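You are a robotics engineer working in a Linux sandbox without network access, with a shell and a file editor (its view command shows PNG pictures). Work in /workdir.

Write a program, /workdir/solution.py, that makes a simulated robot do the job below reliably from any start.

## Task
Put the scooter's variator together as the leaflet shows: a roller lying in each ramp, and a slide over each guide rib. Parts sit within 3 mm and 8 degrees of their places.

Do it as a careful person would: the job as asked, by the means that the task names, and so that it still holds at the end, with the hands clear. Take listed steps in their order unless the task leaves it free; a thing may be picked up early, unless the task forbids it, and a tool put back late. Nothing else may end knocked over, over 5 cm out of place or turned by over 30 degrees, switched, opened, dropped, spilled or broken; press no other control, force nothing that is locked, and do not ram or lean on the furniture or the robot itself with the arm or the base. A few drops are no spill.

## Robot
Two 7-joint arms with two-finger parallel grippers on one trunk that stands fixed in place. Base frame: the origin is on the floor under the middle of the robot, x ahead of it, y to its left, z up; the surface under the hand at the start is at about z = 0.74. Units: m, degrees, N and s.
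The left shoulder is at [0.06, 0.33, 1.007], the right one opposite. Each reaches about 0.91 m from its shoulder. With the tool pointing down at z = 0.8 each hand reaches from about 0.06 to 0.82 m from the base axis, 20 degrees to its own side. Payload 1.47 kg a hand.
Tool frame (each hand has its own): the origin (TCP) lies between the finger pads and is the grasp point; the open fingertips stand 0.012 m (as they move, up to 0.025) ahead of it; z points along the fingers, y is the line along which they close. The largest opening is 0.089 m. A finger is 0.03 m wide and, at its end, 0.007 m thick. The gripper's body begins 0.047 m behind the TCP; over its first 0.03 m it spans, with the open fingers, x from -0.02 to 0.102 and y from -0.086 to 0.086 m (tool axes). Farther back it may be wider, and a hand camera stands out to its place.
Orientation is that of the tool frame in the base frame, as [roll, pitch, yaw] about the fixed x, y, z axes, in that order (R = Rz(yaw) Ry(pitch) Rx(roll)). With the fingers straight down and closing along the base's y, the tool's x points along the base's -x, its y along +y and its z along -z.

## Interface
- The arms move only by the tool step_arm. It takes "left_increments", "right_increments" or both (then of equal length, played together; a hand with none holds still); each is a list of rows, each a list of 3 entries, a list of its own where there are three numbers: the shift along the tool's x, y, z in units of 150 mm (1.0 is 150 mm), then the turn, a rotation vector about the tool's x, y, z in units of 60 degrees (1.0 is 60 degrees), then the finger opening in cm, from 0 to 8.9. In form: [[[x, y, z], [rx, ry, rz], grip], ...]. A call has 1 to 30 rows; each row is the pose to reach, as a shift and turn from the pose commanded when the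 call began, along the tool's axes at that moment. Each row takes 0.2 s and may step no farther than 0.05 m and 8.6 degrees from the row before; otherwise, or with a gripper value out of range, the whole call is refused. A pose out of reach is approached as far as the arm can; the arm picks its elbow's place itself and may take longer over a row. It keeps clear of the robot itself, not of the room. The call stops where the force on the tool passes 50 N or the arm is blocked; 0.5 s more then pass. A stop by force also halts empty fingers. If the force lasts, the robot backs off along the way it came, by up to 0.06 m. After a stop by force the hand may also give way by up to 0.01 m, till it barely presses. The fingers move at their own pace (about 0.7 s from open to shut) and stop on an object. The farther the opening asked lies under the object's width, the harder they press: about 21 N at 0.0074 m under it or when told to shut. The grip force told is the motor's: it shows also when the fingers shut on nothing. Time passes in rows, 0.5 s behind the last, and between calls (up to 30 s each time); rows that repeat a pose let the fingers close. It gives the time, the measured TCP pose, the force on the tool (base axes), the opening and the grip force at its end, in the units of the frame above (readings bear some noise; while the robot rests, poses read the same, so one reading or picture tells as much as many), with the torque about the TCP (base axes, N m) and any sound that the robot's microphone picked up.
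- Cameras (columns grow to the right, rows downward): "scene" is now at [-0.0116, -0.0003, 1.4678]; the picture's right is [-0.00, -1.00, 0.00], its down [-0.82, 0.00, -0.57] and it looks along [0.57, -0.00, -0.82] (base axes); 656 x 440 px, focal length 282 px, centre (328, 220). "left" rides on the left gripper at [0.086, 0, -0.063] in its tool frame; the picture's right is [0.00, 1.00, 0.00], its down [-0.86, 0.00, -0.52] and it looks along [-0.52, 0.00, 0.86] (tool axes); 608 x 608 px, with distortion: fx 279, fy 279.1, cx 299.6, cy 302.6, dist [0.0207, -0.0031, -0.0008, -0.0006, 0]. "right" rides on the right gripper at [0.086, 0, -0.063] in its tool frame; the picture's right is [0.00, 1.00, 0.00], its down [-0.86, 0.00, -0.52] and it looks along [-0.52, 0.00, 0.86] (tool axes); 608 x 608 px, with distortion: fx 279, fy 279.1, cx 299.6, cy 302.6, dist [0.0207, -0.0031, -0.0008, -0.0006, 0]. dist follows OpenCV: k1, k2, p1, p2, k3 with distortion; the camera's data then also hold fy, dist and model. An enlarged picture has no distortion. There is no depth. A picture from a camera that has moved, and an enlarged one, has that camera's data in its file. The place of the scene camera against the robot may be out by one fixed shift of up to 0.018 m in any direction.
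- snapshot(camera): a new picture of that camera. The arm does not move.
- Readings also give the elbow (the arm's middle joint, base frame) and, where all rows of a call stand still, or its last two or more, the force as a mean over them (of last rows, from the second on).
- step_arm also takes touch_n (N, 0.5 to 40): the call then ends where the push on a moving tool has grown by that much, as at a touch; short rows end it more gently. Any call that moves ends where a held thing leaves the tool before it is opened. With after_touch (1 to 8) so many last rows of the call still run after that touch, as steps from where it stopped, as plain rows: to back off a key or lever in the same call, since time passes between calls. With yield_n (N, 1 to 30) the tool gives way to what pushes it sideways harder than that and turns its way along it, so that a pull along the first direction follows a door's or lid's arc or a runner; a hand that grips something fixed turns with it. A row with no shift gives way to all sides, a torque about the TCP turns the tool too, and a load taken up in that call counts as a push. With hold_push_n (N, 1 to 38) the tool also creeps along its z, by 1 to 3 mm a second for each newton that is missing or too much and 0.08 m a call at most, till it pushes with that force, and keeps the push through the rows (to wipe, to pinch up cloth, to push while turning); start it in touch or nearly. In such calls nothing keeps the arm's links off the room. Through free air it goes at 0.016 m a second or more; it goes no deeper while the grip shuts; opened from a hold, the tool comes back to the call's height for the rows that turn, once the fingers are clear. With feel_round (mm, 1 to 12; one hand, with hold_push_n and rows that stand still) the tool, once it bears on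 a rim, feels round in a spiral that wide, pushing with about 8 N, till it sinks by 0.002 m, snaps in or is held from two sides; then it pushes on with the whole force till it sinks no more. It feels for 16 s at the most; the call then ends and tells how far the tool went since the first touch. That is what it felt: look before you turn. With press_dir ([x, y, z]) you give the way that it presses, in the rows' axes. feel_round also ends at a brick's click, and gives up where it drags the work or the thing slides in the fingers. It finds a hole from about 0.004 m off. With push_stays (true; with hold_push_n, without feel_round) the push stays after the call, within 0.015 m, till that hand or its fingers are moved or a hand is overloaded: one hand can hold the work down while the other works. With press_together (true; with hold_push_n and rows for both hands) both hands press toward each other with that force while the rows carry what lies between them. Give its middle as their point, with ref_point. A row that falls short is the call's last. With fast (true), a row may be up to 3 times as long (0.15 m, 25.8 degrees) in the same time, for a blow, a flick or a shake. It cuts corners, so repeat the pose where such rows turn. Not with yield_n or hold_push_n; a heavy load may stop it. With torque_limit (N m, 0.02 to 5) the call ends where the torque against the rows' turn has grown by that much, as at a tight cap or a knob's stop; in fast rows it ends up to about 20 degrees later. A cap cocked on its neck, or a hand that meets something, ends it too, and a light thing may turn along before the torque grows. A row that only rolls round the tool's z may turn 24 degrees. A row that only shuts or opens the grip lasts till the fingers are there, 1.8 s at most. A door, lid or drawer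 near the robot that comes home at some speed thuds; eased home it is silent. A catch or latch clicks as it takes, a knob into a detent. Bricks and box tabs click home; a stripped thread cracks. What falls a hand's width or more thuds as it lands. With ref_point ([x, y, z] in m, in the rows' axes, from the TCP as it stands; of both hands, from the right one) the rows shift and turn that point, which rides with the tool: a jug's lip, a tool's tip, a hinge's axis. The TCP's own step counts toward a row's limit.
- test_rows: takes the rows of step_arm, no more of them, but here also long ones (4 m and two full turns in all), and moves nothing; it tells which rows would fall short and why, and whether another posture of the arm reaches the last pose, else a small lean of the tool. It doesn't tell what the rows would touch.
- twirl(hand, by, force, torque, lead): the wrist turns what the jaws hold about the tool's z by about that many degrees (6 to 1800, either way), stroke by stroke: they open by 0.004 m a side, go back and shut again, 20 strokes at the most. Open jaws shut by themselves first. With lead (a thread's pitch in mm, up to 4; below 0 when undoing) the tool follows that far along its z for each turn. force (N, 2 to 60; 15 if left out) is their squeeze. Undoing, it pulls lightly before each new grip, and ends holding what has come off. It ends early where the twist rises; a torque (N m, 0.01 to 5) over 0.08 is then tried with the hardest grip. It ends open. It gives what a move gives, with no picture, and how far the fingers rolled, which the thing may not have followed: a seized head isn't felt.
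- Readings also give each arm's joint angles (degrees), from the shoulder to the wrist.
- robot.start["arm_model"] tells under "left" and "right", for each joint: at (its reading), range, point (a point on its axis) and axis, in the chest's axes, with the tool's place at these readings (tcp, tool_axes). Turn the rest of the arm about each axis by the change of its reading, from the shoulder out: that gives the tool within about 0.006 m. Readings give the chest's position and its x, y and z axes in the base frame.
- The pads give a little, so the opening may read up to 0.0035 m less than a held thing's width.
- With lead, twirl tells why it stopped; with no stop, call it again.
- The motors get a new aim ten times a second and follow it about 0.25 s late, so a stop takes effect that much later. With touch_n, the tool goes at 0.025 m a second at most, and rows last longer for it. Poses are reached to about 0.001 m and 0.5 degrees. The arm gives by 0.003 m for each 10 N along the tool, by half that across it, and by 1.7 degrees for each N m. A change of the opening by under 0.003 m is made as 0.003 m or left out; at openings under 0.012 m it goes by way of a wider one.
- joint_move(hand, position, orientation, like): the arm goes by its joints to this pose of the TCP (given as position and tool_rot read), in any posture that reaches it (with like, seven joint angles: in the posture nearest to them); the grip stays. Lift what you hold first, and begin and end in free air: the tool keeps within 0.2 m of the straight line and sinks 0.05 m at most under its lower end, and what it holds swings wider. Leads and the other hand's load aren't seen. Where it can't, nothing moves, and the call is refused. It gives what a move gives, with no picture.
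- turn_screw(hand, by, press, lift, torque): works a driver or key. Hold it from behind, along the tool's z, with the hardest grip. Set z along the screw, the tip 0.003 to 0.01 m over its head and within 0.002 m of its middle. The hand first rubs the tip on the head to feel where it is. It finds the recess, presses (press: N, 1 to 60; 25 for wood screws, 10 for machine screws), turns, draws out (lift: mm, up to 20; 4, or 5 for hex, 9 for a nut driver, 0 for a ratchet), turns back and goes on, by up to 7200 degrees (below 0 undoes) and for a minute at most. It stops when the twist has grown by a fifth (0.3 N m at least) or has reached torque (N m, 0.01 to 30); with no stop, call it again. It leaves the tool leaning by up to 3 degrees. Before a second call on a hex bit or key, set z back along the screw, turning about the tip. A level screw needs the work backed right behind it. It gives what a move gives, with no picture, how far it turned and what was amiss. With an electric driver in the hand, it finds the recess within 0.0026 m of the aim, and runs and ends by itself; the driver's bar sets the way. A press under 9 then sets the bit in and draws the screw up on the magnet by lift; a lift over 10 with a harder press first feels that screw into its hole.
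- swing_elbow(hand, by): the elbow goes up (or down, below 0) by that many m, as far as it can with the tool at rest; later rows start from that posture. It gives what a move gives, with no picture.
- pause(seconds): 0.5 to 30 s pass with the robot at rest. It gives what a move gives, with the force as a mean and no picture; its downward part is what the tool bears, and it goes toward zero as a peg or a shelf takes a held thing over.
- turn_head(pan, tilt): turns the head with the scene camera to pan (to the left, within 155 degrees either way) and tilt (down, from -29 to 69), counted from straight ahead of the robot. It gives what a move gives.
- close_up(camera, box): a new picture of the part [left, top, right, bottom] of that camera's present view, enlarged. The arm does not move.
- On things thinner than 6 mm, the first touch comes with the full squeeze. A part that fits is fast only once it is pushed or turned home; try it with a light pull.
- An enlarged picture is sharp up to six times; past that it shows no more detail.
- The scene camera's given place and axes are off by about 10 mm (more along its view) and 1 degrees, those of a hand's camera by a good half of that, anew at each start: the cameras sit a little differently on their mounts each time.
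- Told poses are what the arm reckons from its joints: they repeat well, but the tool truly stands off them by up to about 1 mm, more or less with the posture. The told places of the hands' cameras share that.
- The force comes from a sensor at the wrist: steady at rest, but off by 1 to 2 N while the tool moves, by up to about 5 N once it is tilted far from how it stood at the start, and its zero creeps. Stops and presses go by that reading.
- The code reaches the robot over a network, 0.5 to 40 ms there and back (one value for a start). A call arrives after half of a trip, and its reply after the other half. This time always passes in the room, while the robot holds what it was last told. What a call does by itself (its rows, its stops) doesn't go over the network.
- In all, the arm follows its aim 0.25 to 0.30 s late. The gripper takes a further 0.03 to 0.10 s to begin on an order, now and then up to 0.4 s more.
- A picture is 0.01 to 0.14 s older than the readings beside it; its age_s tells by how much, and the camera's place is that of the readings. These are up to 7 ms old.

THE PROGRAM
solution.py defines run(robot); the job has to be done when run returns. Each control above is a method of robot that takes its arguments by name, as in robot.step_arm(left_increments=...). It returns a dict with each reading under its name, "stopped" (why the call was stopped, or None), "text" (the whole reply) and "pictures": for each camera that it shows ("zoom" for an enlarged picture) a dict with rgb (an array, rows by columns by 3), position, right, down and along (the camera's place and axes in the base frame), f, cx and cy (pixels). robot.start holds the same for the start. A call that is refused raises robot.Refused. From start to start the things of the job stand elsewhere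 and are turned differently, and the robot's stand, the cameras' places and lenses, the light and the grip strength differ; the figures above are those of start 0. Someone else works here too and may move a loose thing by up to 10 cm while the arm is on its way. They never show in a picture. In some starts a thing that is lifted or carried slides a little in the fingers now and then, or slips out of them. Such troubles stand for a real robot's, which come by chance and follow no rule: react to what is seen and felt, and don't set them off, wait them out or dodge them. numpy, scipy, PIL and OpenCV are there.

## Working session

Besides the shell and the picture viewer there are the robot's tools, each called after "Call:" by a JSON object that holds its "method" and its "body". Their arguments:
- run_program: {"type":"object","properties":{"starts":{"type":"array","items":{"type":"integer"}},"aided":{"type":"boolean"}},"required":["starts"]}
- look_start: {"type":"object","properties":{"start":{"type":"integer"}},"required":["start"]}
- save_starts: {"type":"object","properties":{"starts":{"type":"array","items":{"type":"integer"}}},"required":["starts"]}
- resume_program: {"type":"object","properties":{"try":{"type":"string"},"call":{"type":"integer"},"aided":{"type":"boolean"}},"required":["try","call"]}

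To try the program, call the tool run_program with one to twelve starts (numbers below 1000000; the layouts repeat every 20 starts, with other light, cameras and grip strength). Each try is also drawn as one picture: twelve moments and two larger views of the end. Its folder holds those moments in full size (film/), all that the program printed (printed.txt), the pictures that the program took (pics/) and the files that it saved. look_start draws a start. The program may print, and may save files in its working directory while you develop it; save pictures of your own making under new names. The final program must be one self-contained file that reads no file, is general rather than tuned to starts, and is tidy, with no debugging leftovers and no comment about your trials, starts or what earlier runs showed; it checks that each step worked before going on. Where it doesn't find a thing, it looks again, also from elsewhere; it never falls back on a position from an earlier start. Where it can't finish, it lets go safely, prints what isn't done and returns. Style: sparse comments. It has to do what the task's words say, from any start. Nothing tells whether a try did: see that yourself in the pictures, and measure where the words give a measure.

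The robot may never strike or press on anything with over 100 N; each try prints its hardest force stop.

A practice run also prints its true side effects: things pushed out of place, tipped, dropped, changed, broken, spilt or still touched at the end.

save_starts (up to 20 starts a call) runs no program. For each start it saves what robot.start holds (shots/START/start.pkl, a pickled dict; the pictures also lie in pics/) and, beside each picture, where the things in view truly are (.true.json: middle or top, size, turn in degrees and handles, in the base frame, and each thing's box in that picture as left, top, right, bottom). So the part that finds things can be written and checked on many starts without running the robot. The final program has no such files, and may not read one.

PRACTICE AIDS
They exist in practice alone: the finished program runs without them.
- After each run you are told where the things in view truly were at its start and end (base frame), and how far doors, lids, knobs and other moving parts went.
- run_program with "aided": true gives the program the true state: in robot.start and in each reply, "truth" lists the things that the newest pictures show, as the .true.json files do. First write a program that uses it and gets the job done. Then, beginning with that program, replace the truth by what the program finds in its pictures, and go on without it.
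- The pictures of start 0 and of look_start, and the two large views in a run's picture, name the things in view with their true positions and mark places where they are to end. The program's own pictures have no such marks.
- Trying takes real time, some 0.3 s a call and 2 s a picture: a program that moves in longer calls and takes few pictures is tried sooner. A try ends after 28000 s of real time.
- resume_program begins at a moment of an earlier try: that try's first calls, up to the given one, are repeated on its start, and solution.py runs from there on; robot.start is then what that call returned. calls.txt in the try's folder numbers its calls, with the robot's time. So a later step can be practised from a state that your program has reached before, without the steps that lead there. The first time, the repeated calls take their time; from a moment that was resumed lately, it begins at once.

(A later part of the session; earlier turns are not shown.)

```bash
cd /workdir/dev; wc -l *.py; cat mk.sh; cat a_base.py b_shapes.py
```

```text
    17 L.py
    97 a_base.py
   190 a_motion.py
   330 b_shapes.py
    45 base0.py
   220 c_vision.py
   248 d_arm.py
    11 ds.py
    25 e1.py
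    29 e2.py
    34 e3.py
    21 e4.py
    47 e5.py
   336 e_plan.py
   382 f_task.py
    12 g1.py
    11 g2.py
    30 g3.py
    32 g4.py
    23 g5.py
    21 g6.py
    20 g7.py
    20 g8.py
    39 g9.py
    81 geo.py
     3 sub.py
    34 t1.py
    14 t2.py
     7 t3.py
    17 t4.py
    25 t5.py
    16 t6.py
    27 t7.py
    13 t8.py
    14 u1.py
    19 u2.py
    12 u3.py
     3 u4.py
    98 x_debug.py
    22 x_log.py
  2645 total
#!/bin/bash
cd /workdir/dev; cat a_base.py b_shapes.py c_vision.py d_arm.py e_plan.py f_task.py "$@" > /workdir/solution.py; python3 -c "exec(open('/workdir/solution.py').read())" && wc -l /workdir/solution.py
import heapq
from collections import namedtuple
from contextlib import suppress
from functools import lru_cache, reduce

import cv2
import numpy as np
from scipy import ndimage
from scipy.spatial.transform import Rotation

# Lengths are in mm and angles in degrees.
EX, EY, EZ = np.eye(3)
DOWN = np.diag([-1.0, 1.0, -1.0])
NEVER = float("inf")
SURE = 0.62
SLACK = 2.4


class Trouble(Exception):
    pass


def vec(*values):
    return np.array(values, float)


def norm(v):
    return np.linalg.norm(v, axis=-1)


def unit(v):
    return v / np.maximum(norm(v), 1e-12)[..., None]


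def wrap(angle, period=360):
    return (angle + period / 2) % period - period / 2


def heading(v):
    return np.degrees(np.arctan2(v[1], v[0]))


def angle_between(a, b):
    return np.degrees(np.arccos(np.clip(unit(a) @ unit(b), -1, 1)))


def turn(rotvec):
    return cv2.Rodrigues(np.radians(np.asarray(rotvec, float)))[0]


def turn_of(R):
    return Rotation.from_matrix(R).as_rotvec(degrees=True)


def swing(a, b):
    """The rotation vector of the shortest turn from direction a to direction b."""
    return unit(np.cross(a, b) + 1e-9 * EX) * angle_between(a, b)


def hand_axes(yaw, tilt=0.0):
    """Fingers down, turned by yaw; a positive tilt raises the camera's side."""
    return turn(EZ * yaw) @ DOWN @ turn(EY * tilt)


class Pose:
    def __init__(self, R=None, p=(0, 0, 0)):
        self.R = np.eye(3) if R is None else R
        self.p = np.array(p, float)

    def __matmul__(self, other):
        return Pose(self.R @ other.R, self.R @ other.p + self.p)

    def __call__(self, points):
        return points @ self.R.T + self.p

    def local(self, points):
        return (points - self.p) @ self.R

    def inverse(self):
        return Pose(self.R.T, -self.p @ self.R)

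    def shifted(self, by):
        return Pose(self.R, self.p + by)

    def near(self, other, distance, angle):
        return norm(other.p - self.p) < distance and norm(turn_of(other.R @ self.R.T)) < angle

    def toward(self, other, share):
        return Pose(turn(share * turn_of(other.R @ self.R.T)) @ self.R, self.p + share * (other.p - self.p))


MOUNT = Pose(np.array([[0, 1, 0], [-0.85585, 0, -0.51723], [-0.51723, 0, 0.85585]]).T, (86.3, 0, -62.85))


def fingertip(gap):
    """How far the fingertips stand ahead of the TCP at an opening."""
    return np.sqrt(55.5 ** 2 - (gap / 2 - 9) ** 2) - 30.47


def outline(corners, spacing):
    """Points along a line through corners; each row of edges holds a point and its direction."""
    edges = []
    for a, b in zip(np.array(corners, float), np.array(corners[1:], float)):
        count = max(1, round(norm(b - a) / spacing))
        edges += [np.r_[a + (k + 0.5) / count * (b - a), unit(b - a)] for k in range(count)]
    return np.array(edges)


def rectangle(x, y, half_x, half_y, z, spacing):
    signs = [(1, 1), (-1, 1), (-1, -1), (1, -1), (1, 1)]
    return outline([(x + i * half_x, y + j * half_y, z) for i, j in signs], spacing)


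def circle(radius, z, spacing, start=0, end=360):
    count = max(6, round(np.radians(end - start) * radius / spacing))
    a = np.radians(start + (np.arange(count) + 0.5) / count * (end - start))
    return np.c_[radius * np.cos(a), radius * np.sin(a), z + 0 * a, -np.sin(a), np.cos(a), 0 * a]


def mirrored(*edges):
    edges = np.vstack(edges)
    return np.r_[edges, edges * [1, -1, 1, 1, -1, 1]]


def placed(edges, pose):
    return np.c_[pose(edges[:, :3]), edges[:, 3:] @ pose.R.T]


def repeated(edges, angles):
    return np.vstack([placed(edges, Pose(turn(EZ * a))) for a in angles])


def spun(leans, step, period=360):
    return [turn(EZ * yaw) @ turn(lean) for lean in leans for yaw in range(0, period, step)]


def inside(*distances):
    """The signed distance to what lies inside several faces that stand square to each other."""
    return np.sqrt(sum(np.maximum(d, 0) ** 2 for d in distances)) + np.minimum(reduce(np.maximum, distances), 0)


def either(*distances):
    return reduce(np.minimum, distances)


def between(value, low, high):
    return np.maximum(low - value, value - high)


def sector(x, y, count, first=0):
    """Coordinates along and beside the nearest of count spokes."""
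    a = np.radians(wrap(np.degrees(np.arctan2(y, x)) - first, 360 / count))
    r = np.hypot(x, y)
    return r * np.cos(a), abs(r * np.sin(a))


class Shape:
    """A body's sharp edges, its barrels round z (radius, from, to) and the signed distance to it."""
    barrels = ()
    grain = 0.6
    fill = 0.55

    def __init__(self, *edges):
        self.edges = np.vstack(edges)
        self.radius = norm(self.edges[:, :3]).max()

    def edges_from(self, eye):
        edges = [self.edges]
        for radius, low, high in self.barrels:
            aside = np.degrees(np.arccos(radius / max(radius, norm(eye[:2]))))
            side = outline([(radius, 0, low), (radius, 0, high)], 2 * self.grain)
            edges.append(repeated(side, heading(eye) + vec(aside, -aside)))
        return np.vstack(edges)


class Base(Shape):
    grain = 1.5

    def __init__(self):
        half = np.r_[rectangle(65, 0, 13, 9, 30, 5), mirrored(circle(6.2, 13, 4) + [73, 63, 0, 0, 0, 0])]
        super().__init__(rectangle(0, 0, 85, 75, 8, 4), repeated(half, (0, 180)))

    def distance(self, x, y, z):
        x, y = abs(x), abs(y)
        return either(inside(x - 85, y - 75, z - 8), inside(np.hypot(x - 73, y - 63) - 6.5, z - 13),
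                      inside(between(x, 52, 78), y - 9, z - 30), inside(np.hypot(x - 65, y) - 6.5, z - 35))


class Housing(Shape):
    grain = 0.9
    barrels = [(7, 46, 68)]
    ribs = (0, 120, 240)
    ramps = (30, 90, 150, 210, 270, 330)
    turns = spun([0 * EZ], 4, 120)

    def __init__(self):
        wall = mirrored(outline([(20, 8.65, 41), (46, 8.65, 41)], 4), outline([(20, 9.9, 41), (46, 9.9, 41)], 4))
        rib = mirrored(outline([(39, 2.07, 42), (39, 2.07, 58), (50.5, 2.07, 58), (50.5, 2.07, 46)], 2),
                       outline([(39, 0.86, 61), (50.5, 0.86, 61)], 2))
        super().__init__(circle(50.5, 46, 3), circle(47.5, 46, 3), circle(56, 24, 4), circle(50.5, 30, 6),
                         circle(13, 42, 3), circle(15.3, 42, 3), circle(5.5, 71, 2),
                         repeated(wall, self.ramps), repeated(rib, self.ribs))

    def distance(self, x, y, z):
        r = np.hypot(x, y)
        out, beside = sector(x, y, 6, 30)
        rib_out, rib_beside = sector(x, y, 3)
        return either(np.maximum(inside(between(r, 12, 56), z - 30), 0.74 * (r - 56) + 0.68 * (z - 24)),
                      inside(between(r, 47.5, 50.5), z - 46), inside(between(r, 12.05, 16), z - 42),
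                      np.maximum(inside(r - 7, z - 71), 0.7 * (r + z - 76.5)),
                      inside(between(r, 16, 48), between(beside, 8.65, 9.9), z - 41),
                      inside(between(r, 16, 48), beside - 9, 0.85 * (z - 30) - 0.53 * (out - 29.5)),
                      inside(between(rib_out, 39, 50.5), rib_beside - np.clip(25.3 - 0.4 * z, 0.9, 2.07), z - 61))


class Board(Shape):
    grain = 2.5

    def __init__(self, half_x, half_y, strips):
        self.blocks = [(0, 0, half_x, half_y, 9)] + strips
        super().__init__(*[rectangle(*block, 6) for block in self.blocks])

    def distance(self, x, y, z):
        return either(*[inside(abs(x - bx) - hx, abs(y - by) - hy, z - top) for bx, by, hx, hy, top in self.blocks])


class Leaflet(Shape):
    """An A3 sheet that leans back; x runs up from its lower edge."""
    grain = 5.0
    turns = [turn(EZ * yaw) @ turn(-61 * EY) for yaw in range(-20, 21, 2)]

    def __init__(self, margin=0):
        self.margin = margin
        super().__init__(rectangle(148.5, 0, 148.5, 210, 0, 12))

    def distance(self, x, y, z):
        return inside(between(x, 0, 297), abs(y) - 210 - 2 * self.margin, between(z, -190, 0)) - self.margin


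class Fingers(Shape):
    def __init__(self, gap):
        self.half, self.tip = gap / 2, fingertip(gap)
        lines = [[(16.2, 6.97, -4.8), (16.2, 6.97, -20)], [(16.2, 2.5, -1.83), (16.2, 6.5, -1.83)],
                 [(-12, 0, -1), (12, 0, -1)], [(-13.98, 0, -6), (-13.98, 0, -38)],
                 [(9.79, 9.5, -12.42), (9.79, 12.5, -12.42)], [(8.6, 13.7, -14), (8.6, 13.7, -34)]]
        edges = [outline(line, norm(np.subtract(*line)) / 10) for line in lines]
        super().__init__(mirrored(np.vstack(edges) + [0, self.half, self.tip, 0, 0, 0]))
        self.radius += 10

    def distance(self, x, y, z):
        x, y, z = abs(x), abs(y) - self.half, z - self.tip
        return either(inside(x - 13.9, between(y, 0, 6.9), between(z, -45, -1)),
                      inside(x - 8, between(y, 6, 12.9), between(z, -60, -12)))


def flat_grips(axis, width, corners, seats):
    """The two grips along an axis, on faces that span these corners."""
    patch = outline(corners + corners[:1], 2)[:, :3]
    return [Grip(side * axis, width, patch, seats) for side in (1, -1)]


def round_grips(width, low, high, seats):
    return [Grip(axis, width, np.linspace(low * EZ, high * EZ, 19), seats) for axis in AROUND]


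# A part lists its grips, the turns that leave it the same, and its rests: which of its directions may point up on
# the table, with the number of quarter turns from there to the way it goes in.
Grip = namedtuple("Grip", "axis width patch seats")
AROUND = [R[:, 0] for R in spun([0 * EZ], 15)]
ROUND = spun([0 * EX, 180 * EX], 15)


class Sleeve(Shape):
    name = "sleeve"
    fill = 0.1
    barrels = [(12, -17, 17)]
    turns = [np.eye(3)] + spun([EX * 90], 10, 180) + spun([EX * 22], 45) + spun([EX * 45, EX * 70], 20)
    grips, bite = round_grips(24, -18, 18, True), 8
    symmetries = ROUND
    rests = [(EZ, 0), (-EZ, 0)] + [(up, 1) for up in AROUND]
    seats = [Pose(None, (0, 0, 29.2))]
    lowest_tip, hover = 44, 97

    def __init__(self):
        super().__init__(*[circle(r, side * z, 2) for side in (1, -1) for r, z in ((12, 18), (7.3, 18), (11, 19), (8.3, 19))])

    def coloured(self, light, green, blue):
        return (light > 0.3) & (abs(green) < 0.06) & (blue > -0.12)

    def distance(self, x, y, z):
        wall, end = between(np.hypot(x, y), 7.3, 12), abs(z) - 19
        return np.maximum(inside(wall, end), 0.7 * (wall + end + 1))


class Roller(Shape):
    name = "roller"
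    grain = 0.5
    barrels = [(9, -5.5, 5.5)]
    turns = Sleeve.turns
    grips, bite = flat_grips(EZ, 14, list(circle(7.5, 0, 3)[:, :3]), True) + round_grips(18, -6, 6, False), 7
    symmetries = ROUND
    rests = [(EZ, 1), (-EZ, 1)] + [(up, 0) for up in AROUND]
    seats = [Pose(turn(EZ * a)) @ Pose(turn(EX * 90), (26, 0, 39.2)) for a in Housing.ramps]
    # Leaning outward, the fingers dip between spindle, sleeve and rib and bring the roller down between the walls.
    hands = [Pose(turn(-90 * EX)) @ Pose(turn(15 * EY) @ hand_axes(yaw), (-7, 0, 9)) @ Pose(None, -fingertip(14) * EZ)
             for yaw in (0, 180)]

    def __init__(self):
        super().__init__(*[circle(r, side * z, 1.5) for side in (1, -1) for r, z in ((9, 6), (8, 7), (6, 7), (2.4, 7))])

    def coloured(self, light, green, blue):
        return (green > 0.36) & (green + 0.6 * blue > 0.15)

    def distance(self, x, y, z):
        wall, end = np.hypot(x, y) - 9, abs(z) - 7
        return np.maximum(inside(wall, end), 0.7 * (wall + end + 1))


class Plate(Shape):
    name = "ramp plate"
    grain = 1.2
    barrels = [(14, 1, 10)]
    turns = spun([0 * EX], 6, 120) + [R @ turn(EZ * a) for R in spun([EX * 12], 60) for a in range(0, 120, 6)]
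    grips, bite = round_grips(28, 3, 10, True), 5
    symmetries = spun([0 * EZ], 120)
    rests = [(EZ, 0)]
    seats = [Pose(None, (0, 0, 51))]
    lowest_tip, hover = 50, 80

    def __init__(self):
        rims = [np.r_[circle(46, z, 3, 9, 111), mirrored(outline([(33.5, 0, z), (33.5, 6.75, z), (45.5, 6.75, z)], 1.5))]
                for z in (0, -3)]
        super().__init__(repeated(np.vstack(rims), Housing.ribs), circle(13.1, 11, 3), circle(14, 10, 3),
                         circle(8.1, 11, 3), circle(7.25, 10, 3), circle(14, 0, 3))

    def coloured(self, light, green, blue):
        return (between(green, 0.05, 0.3) < 0) & (blue < -0.4)

    def distance(self, x, y, z):
        r = np.hypot(x, y)
        out, beside = sector(x, y, 3)
        disc = np.maximum(between(r, 7.25, 46), -inside(33.5 - out, beside - 6.75))
        wall = between(r, 7.25, 14)
        return either(inside(disc, between(z, -3, 0)), np.maximum(inside(wall, between(z, -3, 11)), 0.7 * (wall + z - 10)))


class Slide(Shape):
    """The slot opens toward x; the tapered stem points to -z."""
    name = "slide"
    fill = 0.35
    turns = spun([EY * a for a in (0, 90, 180, 270)] + [EX * 90, EX * 270], 12)
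    grips = (flat_grips(EY, 17.7, [(-6.2, 0, -2.6), (4.5, 0, -2.6), (4.5, 0, 8.5), (-6.2, 0, 8.5)], True)
             + flat_grips(EX, 12.5, [(0, -6.5, -5.4), (0, 6.5, -5.4), (0, 6.5, 8.5), (0, -6.5, 8.5)], False)
             + flat_grips(EZ, 17, [(-4.5, -4.8, 0), (6.2, -4.8, 0), (6.2, 4.8, 0), (-4.5, 4.8, 0)], False))
    bite = 6.5
    symmetries = [np.eye(3)]
    rests = [(EZ, 0), (EX, 1), (-EX, 1), (EY, 1), (-EY, 1), (-EZ, 2)]
    seats = [Pose(turn(EZ * a)) @ Pose(None, (40.15, 0, 53.6)) for a in Housing.ribs]
    lowest_tip, hover = 52.5, 75

    def __init__(self):
        back, front, top, neck, taper = -6.25, 6.25, 8.5, -2.6, -5.4
        lines = [[(back, 0, top), (back, 8.84, top), (4.55, 8.84, top), (4.55, 6.56, top), (front, 6.56, top),
                  (front, 2.23, top), (-1.45, 2.23, top), (-1.45, 0, top)],
                 [(back, 8.84, top), (back, 8.84, neck), (4.55, 8.84, neck), (4.55, 8.84, top)],
                 [(back, 8.84, neck), (back, 6.56, neck), (back, 6.56, taper), (-4.55, 4.86, -top), (-4.55, 0, -top)],
                 [(-4.55, 4.86, -top), (front, 4.86, -top), (front, 6.56, taper), (front, 6.56, top)],
                 [(front, 4.86, -top), (front, 3.43, -top), (front, 2.23, taper), (front, 2.23, top)],
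                 [(back, 0, taper), (back, 6.56, taper), (front, 6.56, taper)],
                 [(4.55, 8.84, neck), (4.55, 6.56, neck)]]
        super().__init__(mirrored(*[outline(line, 1.3) for line in lines]))

    def coloured(self, light, green, blue):
        return (light > 0.5) & (abs(green) < 0.06) & (blue > -0.16)

    def distance(self, x, y, z):
        y, taper = abs(y), np.maximum(-5.4 - z, 0) / 3.1
        stem = inside(between(x, 1.7 * taper - 6.25, 6.25), y - 6.56 + 1.7 * taper, abs(z) - 8.5)
        head = inside(between(x, -6.25, 4.55), y - 8.84, between(z, -2.6, 8.5))
        return np.maximum(either(stem, head), -inside(-1.45 - x, y - 2.23 - 1.2 * taper))


BASE, HOUSING, LEAFLET = Base(), Housing(), Leaflet()
ORDER = SLEEVE, ROLLER, PLATE, SLIDE = Sleeve(), Roller(), Plate(), Slide()
BOARDS = [Board(75, 100, [(x + dx, y, 2, 10, 12) for x in (-35, 35) for dx in (-8.75, 8.75) for y in (-65, 0, 65)]),
          Board(80, 120, [(x, 62.5, 4, 35, 17) for x in (-22, 22)])]


class Thing:
    def __init__(self, shape, pose, score=0.0):
        self.shape, self.pose, self.score = shape, pose, score

    def distance(self, points):
        return self.shape.distance(*np.moveaxis(self.pose.local(points), -1, 0))

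    def levelled(self):
        """The part set square where it nearly rests on a face; a round one gets a level x axis."""
        R = self.pose.R
        if self.shape.symmetries is ROUND:
            R = turn(EZ * (heading(R[:, 2]) + 90)) @ turn(EX * angle_between(R[:, 2], EZ))
        lean = min((swing(R @ up, EZ) for up, _ in self.shape.rests), key=norm)
        return Thing(self.shape, Pose(turn(lean) @ R if norm(lean) < 4 else R, self.pose.p), self.score)

    def sits_at(self, pose, distance, angle):
        return any(self.pose.near(pose @ Pose(R), distance, angle + 7.5 * (self.shape.symmetries is ROUND))
                   and angle_between(self.pose.R[:, 2], pose.R @ R[:, 2]) < angle for R in self.shape.symmetries)

    def hides(self, points, eye, margin=-0.06):
        rays = unit(eye - points)
        hidden = np.zeros(len(points), bool)
        depth = np.full(len(points), 0.4)
        live = np.flatnonzero(norm(np.cross(self.pose.p - points, rays)) < self.shape.radius + 2)
        limit = ((self.pose.p - points) * rays).sum(1) + self.shape.radius
        while len(live):
            gap = self.distance(points[live] + depth[live, None] * rays[live])
            hidden[live] = gap < margin
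            depth[live] += np.maximum(gap, 0.5 + 0.05 * depth[live])
            live = live[~hidden[live] & (depth[live] < limit[live])]
        return hidden

    def edges_from(self, eye, others=()):
        edges = placed(self.shape.edges_from(self.pose.local(eye)), self.pose)
        edges = edges[norm(np.cross(edges[:, 3:], unit(eye - edges[:, :3]))) > 0.25]
        edges = edges[~self.hides(edges[:, :3], eye)]
        for other in others:
            edges = edges[~other.hides(edges[:, :3], eye)]
        return edges
```

```bash
cd /workdir/dev; cat d_arm.py
```

```text
class Chain:
    """One arm's joints, for telling beforehand where it reaches and in which posture."""

    def __init__(self, model, chest):
        self.at = np.array(model["at"])
        self.range = np.array(model["range"])
        self.range[3] = 24, 176
        self.points = chest(1000 * np.array(model["point"]))
        self.axes = unit(np.array(model["axis"]) @ chest.R.T)
        self.tool = chest @ Pose(np.array(model["tool_axes"]).T, 1000 * np.array(model["tcp"]))
        self.shoulder = self.points[0]
        self.rest = vec(0, 15, 0, 110, 0, 55, 0)
        self.rest_heading = heading(self.forward(self.rest)[0].p - self.shoulder)

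    def forward(self, q):
        move, points, axes = Pose(), [], []
        for point, axis, change in zip(self.points, self.axes, q - self.at):
            points.append(move(point))
            axes.append(move.R @ axis)
            R = turn(axis * change)
            move = move @ Pose(R, point - R @ point)
        return move @ self.tool, np.array(points), np.array(axes)

    def solve(self, pose):
        """The joint angles for a pose with the elbow up."""
        q = self.rest.copy()
        q[0] = wrap(heading(pose.p - self.shoulder) - self.rest_heading) * np.sign(self.axes[0, 2])
        used = [0, 1, 3, 4, 5]
        for _ in range(25):
            tool, points, axes = self.forward(q)
            along = tool.R[:, 2]
            error = np.r_[(pose.p - tool.p) / 300, pose.R[:, 2] - along]
            if norm(error) < 2e-3:
                q[6] = turn_of(pose.R @ tool.R.T) @ axes[6]
                return q
            jacobian = np.c_[np.cross(axes, tool.p - points) / 300, np.cross(axes, along)][used]
            step = np.degrees(np.linalg.solve(jacobian @ jacobian.T + 1e-3 * np.eye(5), jacobian @ error))
            q[used] += step * min(1, 25 / abs(step).max())
        return None

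    def follow(self, q, poses):
        """The joint angles that the arm drifts through when it is led along poses."""
        postures = []
        for pose in poses:
            for _ in range(2):
                tool, points, axes = self.forward(q)
                error = np.r_[(pose.p - tool.p) / 300, np.radians(turn_of(pose.R @ tool.R.T))]
                jacobian = np.c_[np.cross(axes, tool.p - points) / 300, axes]
                q = q + np.degrees(jacobian @ np.linalg.solve(jacobian.T @ jacobian + 1e-4 * np.eye(6), error))
            postures.append(q)
        return np.array(postures)

    def spare(self, q):
        """How far joint angles stay from their limits and from the wrist's dead point."""
        dead = np.hypot(q[..., 5], 0.5 * (abs(q[..., 4]) - 90)) - 8
        return min((q - self.range[:, 0]).min(), (self.range[:, 1] - q).min(), dead.min())

    def posture(self, pose):
        q = self.solve(pose)
        return q if q is not None and self.spare(q) > 8 else None

    def balls(self, q):
        _, points, axes = self.forward(q)
        forearm = np.linspace(points[4], points[3], 6)
        return np.c_[np.r_[forearm + 35 * axes[5], forearm - 35 * axes[5]], np.full(12, 62)]


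@lru_cache
def hand_balls(opening):
    """The hand as points with radii, in the tool's axes."""
    half, tip = opening / 2, fingertip(opening)
    rim = [(-15, 0, -41), (-15, 0, -2.2), (-12.8, 0, 0), (12.8, 0, 0), (15, 0, -2.2), (15, 0, -41)]
    rim = np.r_[rim, outline(rim, 3)[:, :3], outline([(0, 0, -2), (0, 0, -41)], 4)[:, :3]]
    bracket = [(-8.2, 0, -41), (-8.2, 0, -8.5), (8.2, 0, -8.5), (8.2, 0, -41)]
    bracket = np.r_[bracket, outline(bracket, 3)[:, :3]]
    finger = np.r_[rim - EZ, rim + 3.5 * EY, rim + 7 * EY, bracket + 11 * EY, bracket + 14 * EY] + [0, half, tip]
    side = np.r_[np.c_[finger, np.zeros(len(finger))],
                 [(0, half + 14, tip - 50, 17), (0, half + 28, tip - 61, 18), (0, min(half + 41, 74), -50, 18),
                  (0, 30, -72, 30), (0, 22, -105, 41), (0, 15, -140, 48)]]
    return np.r_[side, side * [1, -1, 1, 1], [(0, 0, -70, 27), (0, 0, -175, 52), (0, 0, -215, 58), (0, 0, -250, 64),
                                              (97, 0, -82, 30), (60, 0, -100, 26)]]


class Camera:
    def __init__(self, robot, name):
        self.robot, self.name = robot, name
        self.correction, self.white = Pose(), vec(190, 175, 155)
        self.full = self.picture(robot.start, name)

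    def picture(self, reply, key):
        return Picture(reply["pictures"][key], self.correction, self.white)

    def snapshot(self):
        self.full = self.picture(self.robot.snapshot(camera=self.name), self.name)
        return self.full

    def enlarge(self, pixels):
        size = self.full.size
        low, high = np.clip([pixels.min(0), pixels.max(0)], 0, size)
        span = size * np.clip(((high - low) / size).max(), 1 / 6, 0.9)
        corner = np.clip((low + high - span) / 2, 0, size - span)
        box = [round(v) for v in np.r_[corner, corner + span]]
        return self.picture(self.robot.close_up(camera=self.name, box=box), "zoom")

    def look(self, point, radius):
        return self.enlarge(self.full.project(point + radius * np.r_[np.eye(3), -np.eye(3)] @ self.full.eye.R.T))

    def mosaic(self, points):
        """One sharp picture of a wide area, joined from enlarged ones."""
        pixels = np.clip(self.full.project(points), 0, self.full.size)
        low, span = pixels.min(0), np.ptp(pixels, axis=0)
        cell = span / (3, 2)
        tiles = [self.enlarge(low + [at * cell - 2, (at + 1) * cell + 2]) for at in np.array(list(np.ndindex(3, 2)))]
        zoom = tiles[0].f / self.full.f
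        size, centre = (span * zoom).astype(int), (self.full.centre - low) * zoom
        rgb = np.zeros((size[1], size[0], 3), np.float32)
        for tile in tiles:
            ratio = tiles[0].f / tile.f
            cv2.warpAffine(tile.rgb, np.c_[ratio * np.eye(2), centre - ratio * tile.centre], tuple(size), rgb,
                           borderMode=cv2.BORDER_TRANSPARENT)
        whole = tiles[0]
        whole.rgb, whole.size, whole.centre = rgb, size, centre
        return whole


class Arm:
    """pose is where the tool was last seen to be, aim where it was last sent."""

    def __init__(self, robot, name, side):
        self.robot, self.name, self.side = robot, name, side
        start = robot.start
        chest = Pose(np.array(start["chest axes"]).T, 1000 * np.array(start["chest position"]))
        self.chain = Chain(start["arm_model"][name], chest)
        self.parking = Pose(hand_axes(90 * side), self.chain.shoulder + vec(230, 230 * side, 55))
        self.read(start)
        self.aim, self.sightings, self.opening = self.pose, 0, 89
        self.camera = Camera(robot, name)
        self.told_mount = self.pose.inverse() @ self.camera.full.told
        self.set_mount(MOUNT)
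        self.held = self.grip = None

    def set_mount(self, mount):
        self.mount = mount
        self.camera.correction = self.told_mount.inverse() @ mount

    def read(self, reply):
        R = Rotation.from_euler("xyz", reply[self.name + "_tool_rot"], degrees=True).as_matrix()
        self.pose = Pose(R, 1000 * np.array(reply[self.name + "_position"]))
        self.joints = np.array(reply[self.name + "_joint angles"])
        self.gap = 1000 * reply[self.name + "_finger_gap"]
        return reply["stopped"]

    def look(self, point, radius):
        self.camera.full.eye = self.pose @ self.mount
        picture = self.camera.look(point, radius)
        self.pose = picture.told @ self.told_mount.inverse()
        self.sightings += 1
        self.aim = self.aim.toward(self.pose, max(0.12, 1 / (1 + self.sightings)))
        return picture

    def holds(self):
        return self.gap > self.grip.width - 4.5

    def fingers(self):
        return Thing(Fingers(max(self.gap, self.grip.width if self.held else 0)), self.pose)

    def play(self, poses, **options):
        """Run through poses and come to rest; gives the reason of a stop."""
        poses = poses + poses[-1:]
        while poses:
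            rows = []
            for pose in poses[:30]:
                step = self.aim.inverse() @ pose
                rotvec = turn_of(step.R)
                if norm(rotvec) > 170:
                    break
                rows.append([(step.p / 150).tolist(), (rotvec / 60).tolist(), float(self.opening) / 10])
            stopped = self.read(self.robot.step_arm(**{self.name + "_increments": rows}, **options))
            self.aim, poses = poses[len(rows) - 1], poses[len(rows):]
            if stopped or not (poses or self.pose.near(self.aim, 3, 2)):
                self.aim, self.sightings = self.pose, 0
                return stopped or "the hand fell short"
        return None

    def line(self, start, end, stride):
        """Poses along a straight line; the roll goes the way round that the wrist's range allows."""
        lean = swing(start.R[:, 2], end.R[:, 2])
        roll = turn_of((turn(lean) @ start.R).T @ end.R)[2]
        first, last = self.chain.solve(start), self.chain.solve(end)
        if first is not None and last is not None:
            wrist = (last[6] - first[6]) * np.sign(self.chain.axes[6] @ self.chain.tool.R[:, 2])
            roll = wrist + wrap(roll - wrist)
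        count = int(max(1, np.ceil(norm(end.p - start.p) / stride), np.ceil(np.hypot(norm(lean), roll) / 8.2)))
        return [Pose(turn(lean * t) @ start.R @ turn(EZ * roll * t), start.p + t * (end.p - start.p))
                for t in np.arange(1, count + 1) / count]

    def path(self, route, stride):
        return [pose for start, end in zip([self.aim] + route, route) for pose in self.line(start, end, stride) + [end]]

    def move(self, *route, stride=30):
        stopped = self.play(self.path(list(route), stride))
        if stopped:
            raise Trouble(f"the {self.name} arm was stopped: {stopped}")

    def feel(self, pose, force):
        """Go slowly till the pose is reached or something is touched; gives the distance that is left."""
        self.play(self.path([pose], 3), touch_n=force)
        return norm(self.aim.p - pose.p)

    def set_opening(self, opening):
        self.opening = opening
        self.play([self.aim] * 3)

    def jump(self, pose, posture):
        """Go by the joints; tells whether the robot was willing."""
        angles = Rotation.from_matrix(pose.R).as_euler("xyz", degrees=True)
        try:
            stopped = self.read(self.robot.joint_move(hand=self.name, position=(pose.p / 1000).tolist(),
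                                                      orientation=angles.tolist(), like=posture.tolist()))
        except self.robot.Refused:
            return False
        self.aim, self.sightings = self.pose, 0
        if stopped:
            raise Trouble(f"the {self.name} arm was stopped: {stopped}")
        return True

    def calibrate(self):
        """Find where the hand's camera truly sits from the look of the fingers."""
        views = []
        for opening, radius in ((18, 40), (70, 78)):
            self.set_opening(opening)
            self.play([self.aim] * 2)
            picture = self.look(self.pose(10 * EZ), radius)
            picture.eye = MOUNT
            views.append((picture, Fingers(self.gap)))
        guesses = [match(*views[0], depth * EZ, [np.eye(3)], 16)[0] for depth in range(-21, 22, 3)]
        guesses = [match(*views[0], guess.pose.p, [np.eye(3)], 3)[0] for guess in guesses]
        fits = []
        for guess in sorted(guesses, key=lambda thing: -thing.score)[:4]:
            pose, _ = refine(views[:1], guess.pose, 1.5, (9, 9, 9, 0.05, 0.05, 0.05))
            fits.append(refine(views, pose, 1, (5, 5, 5, 1, 1, 1)))
        pose, score = max(fits, key=lambda fit: fit[1])
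        if score > 0.55:
            self.set_mount(pose.inverse() @ MOUNT)
        self.opening = 89
        return score > 0.55
```

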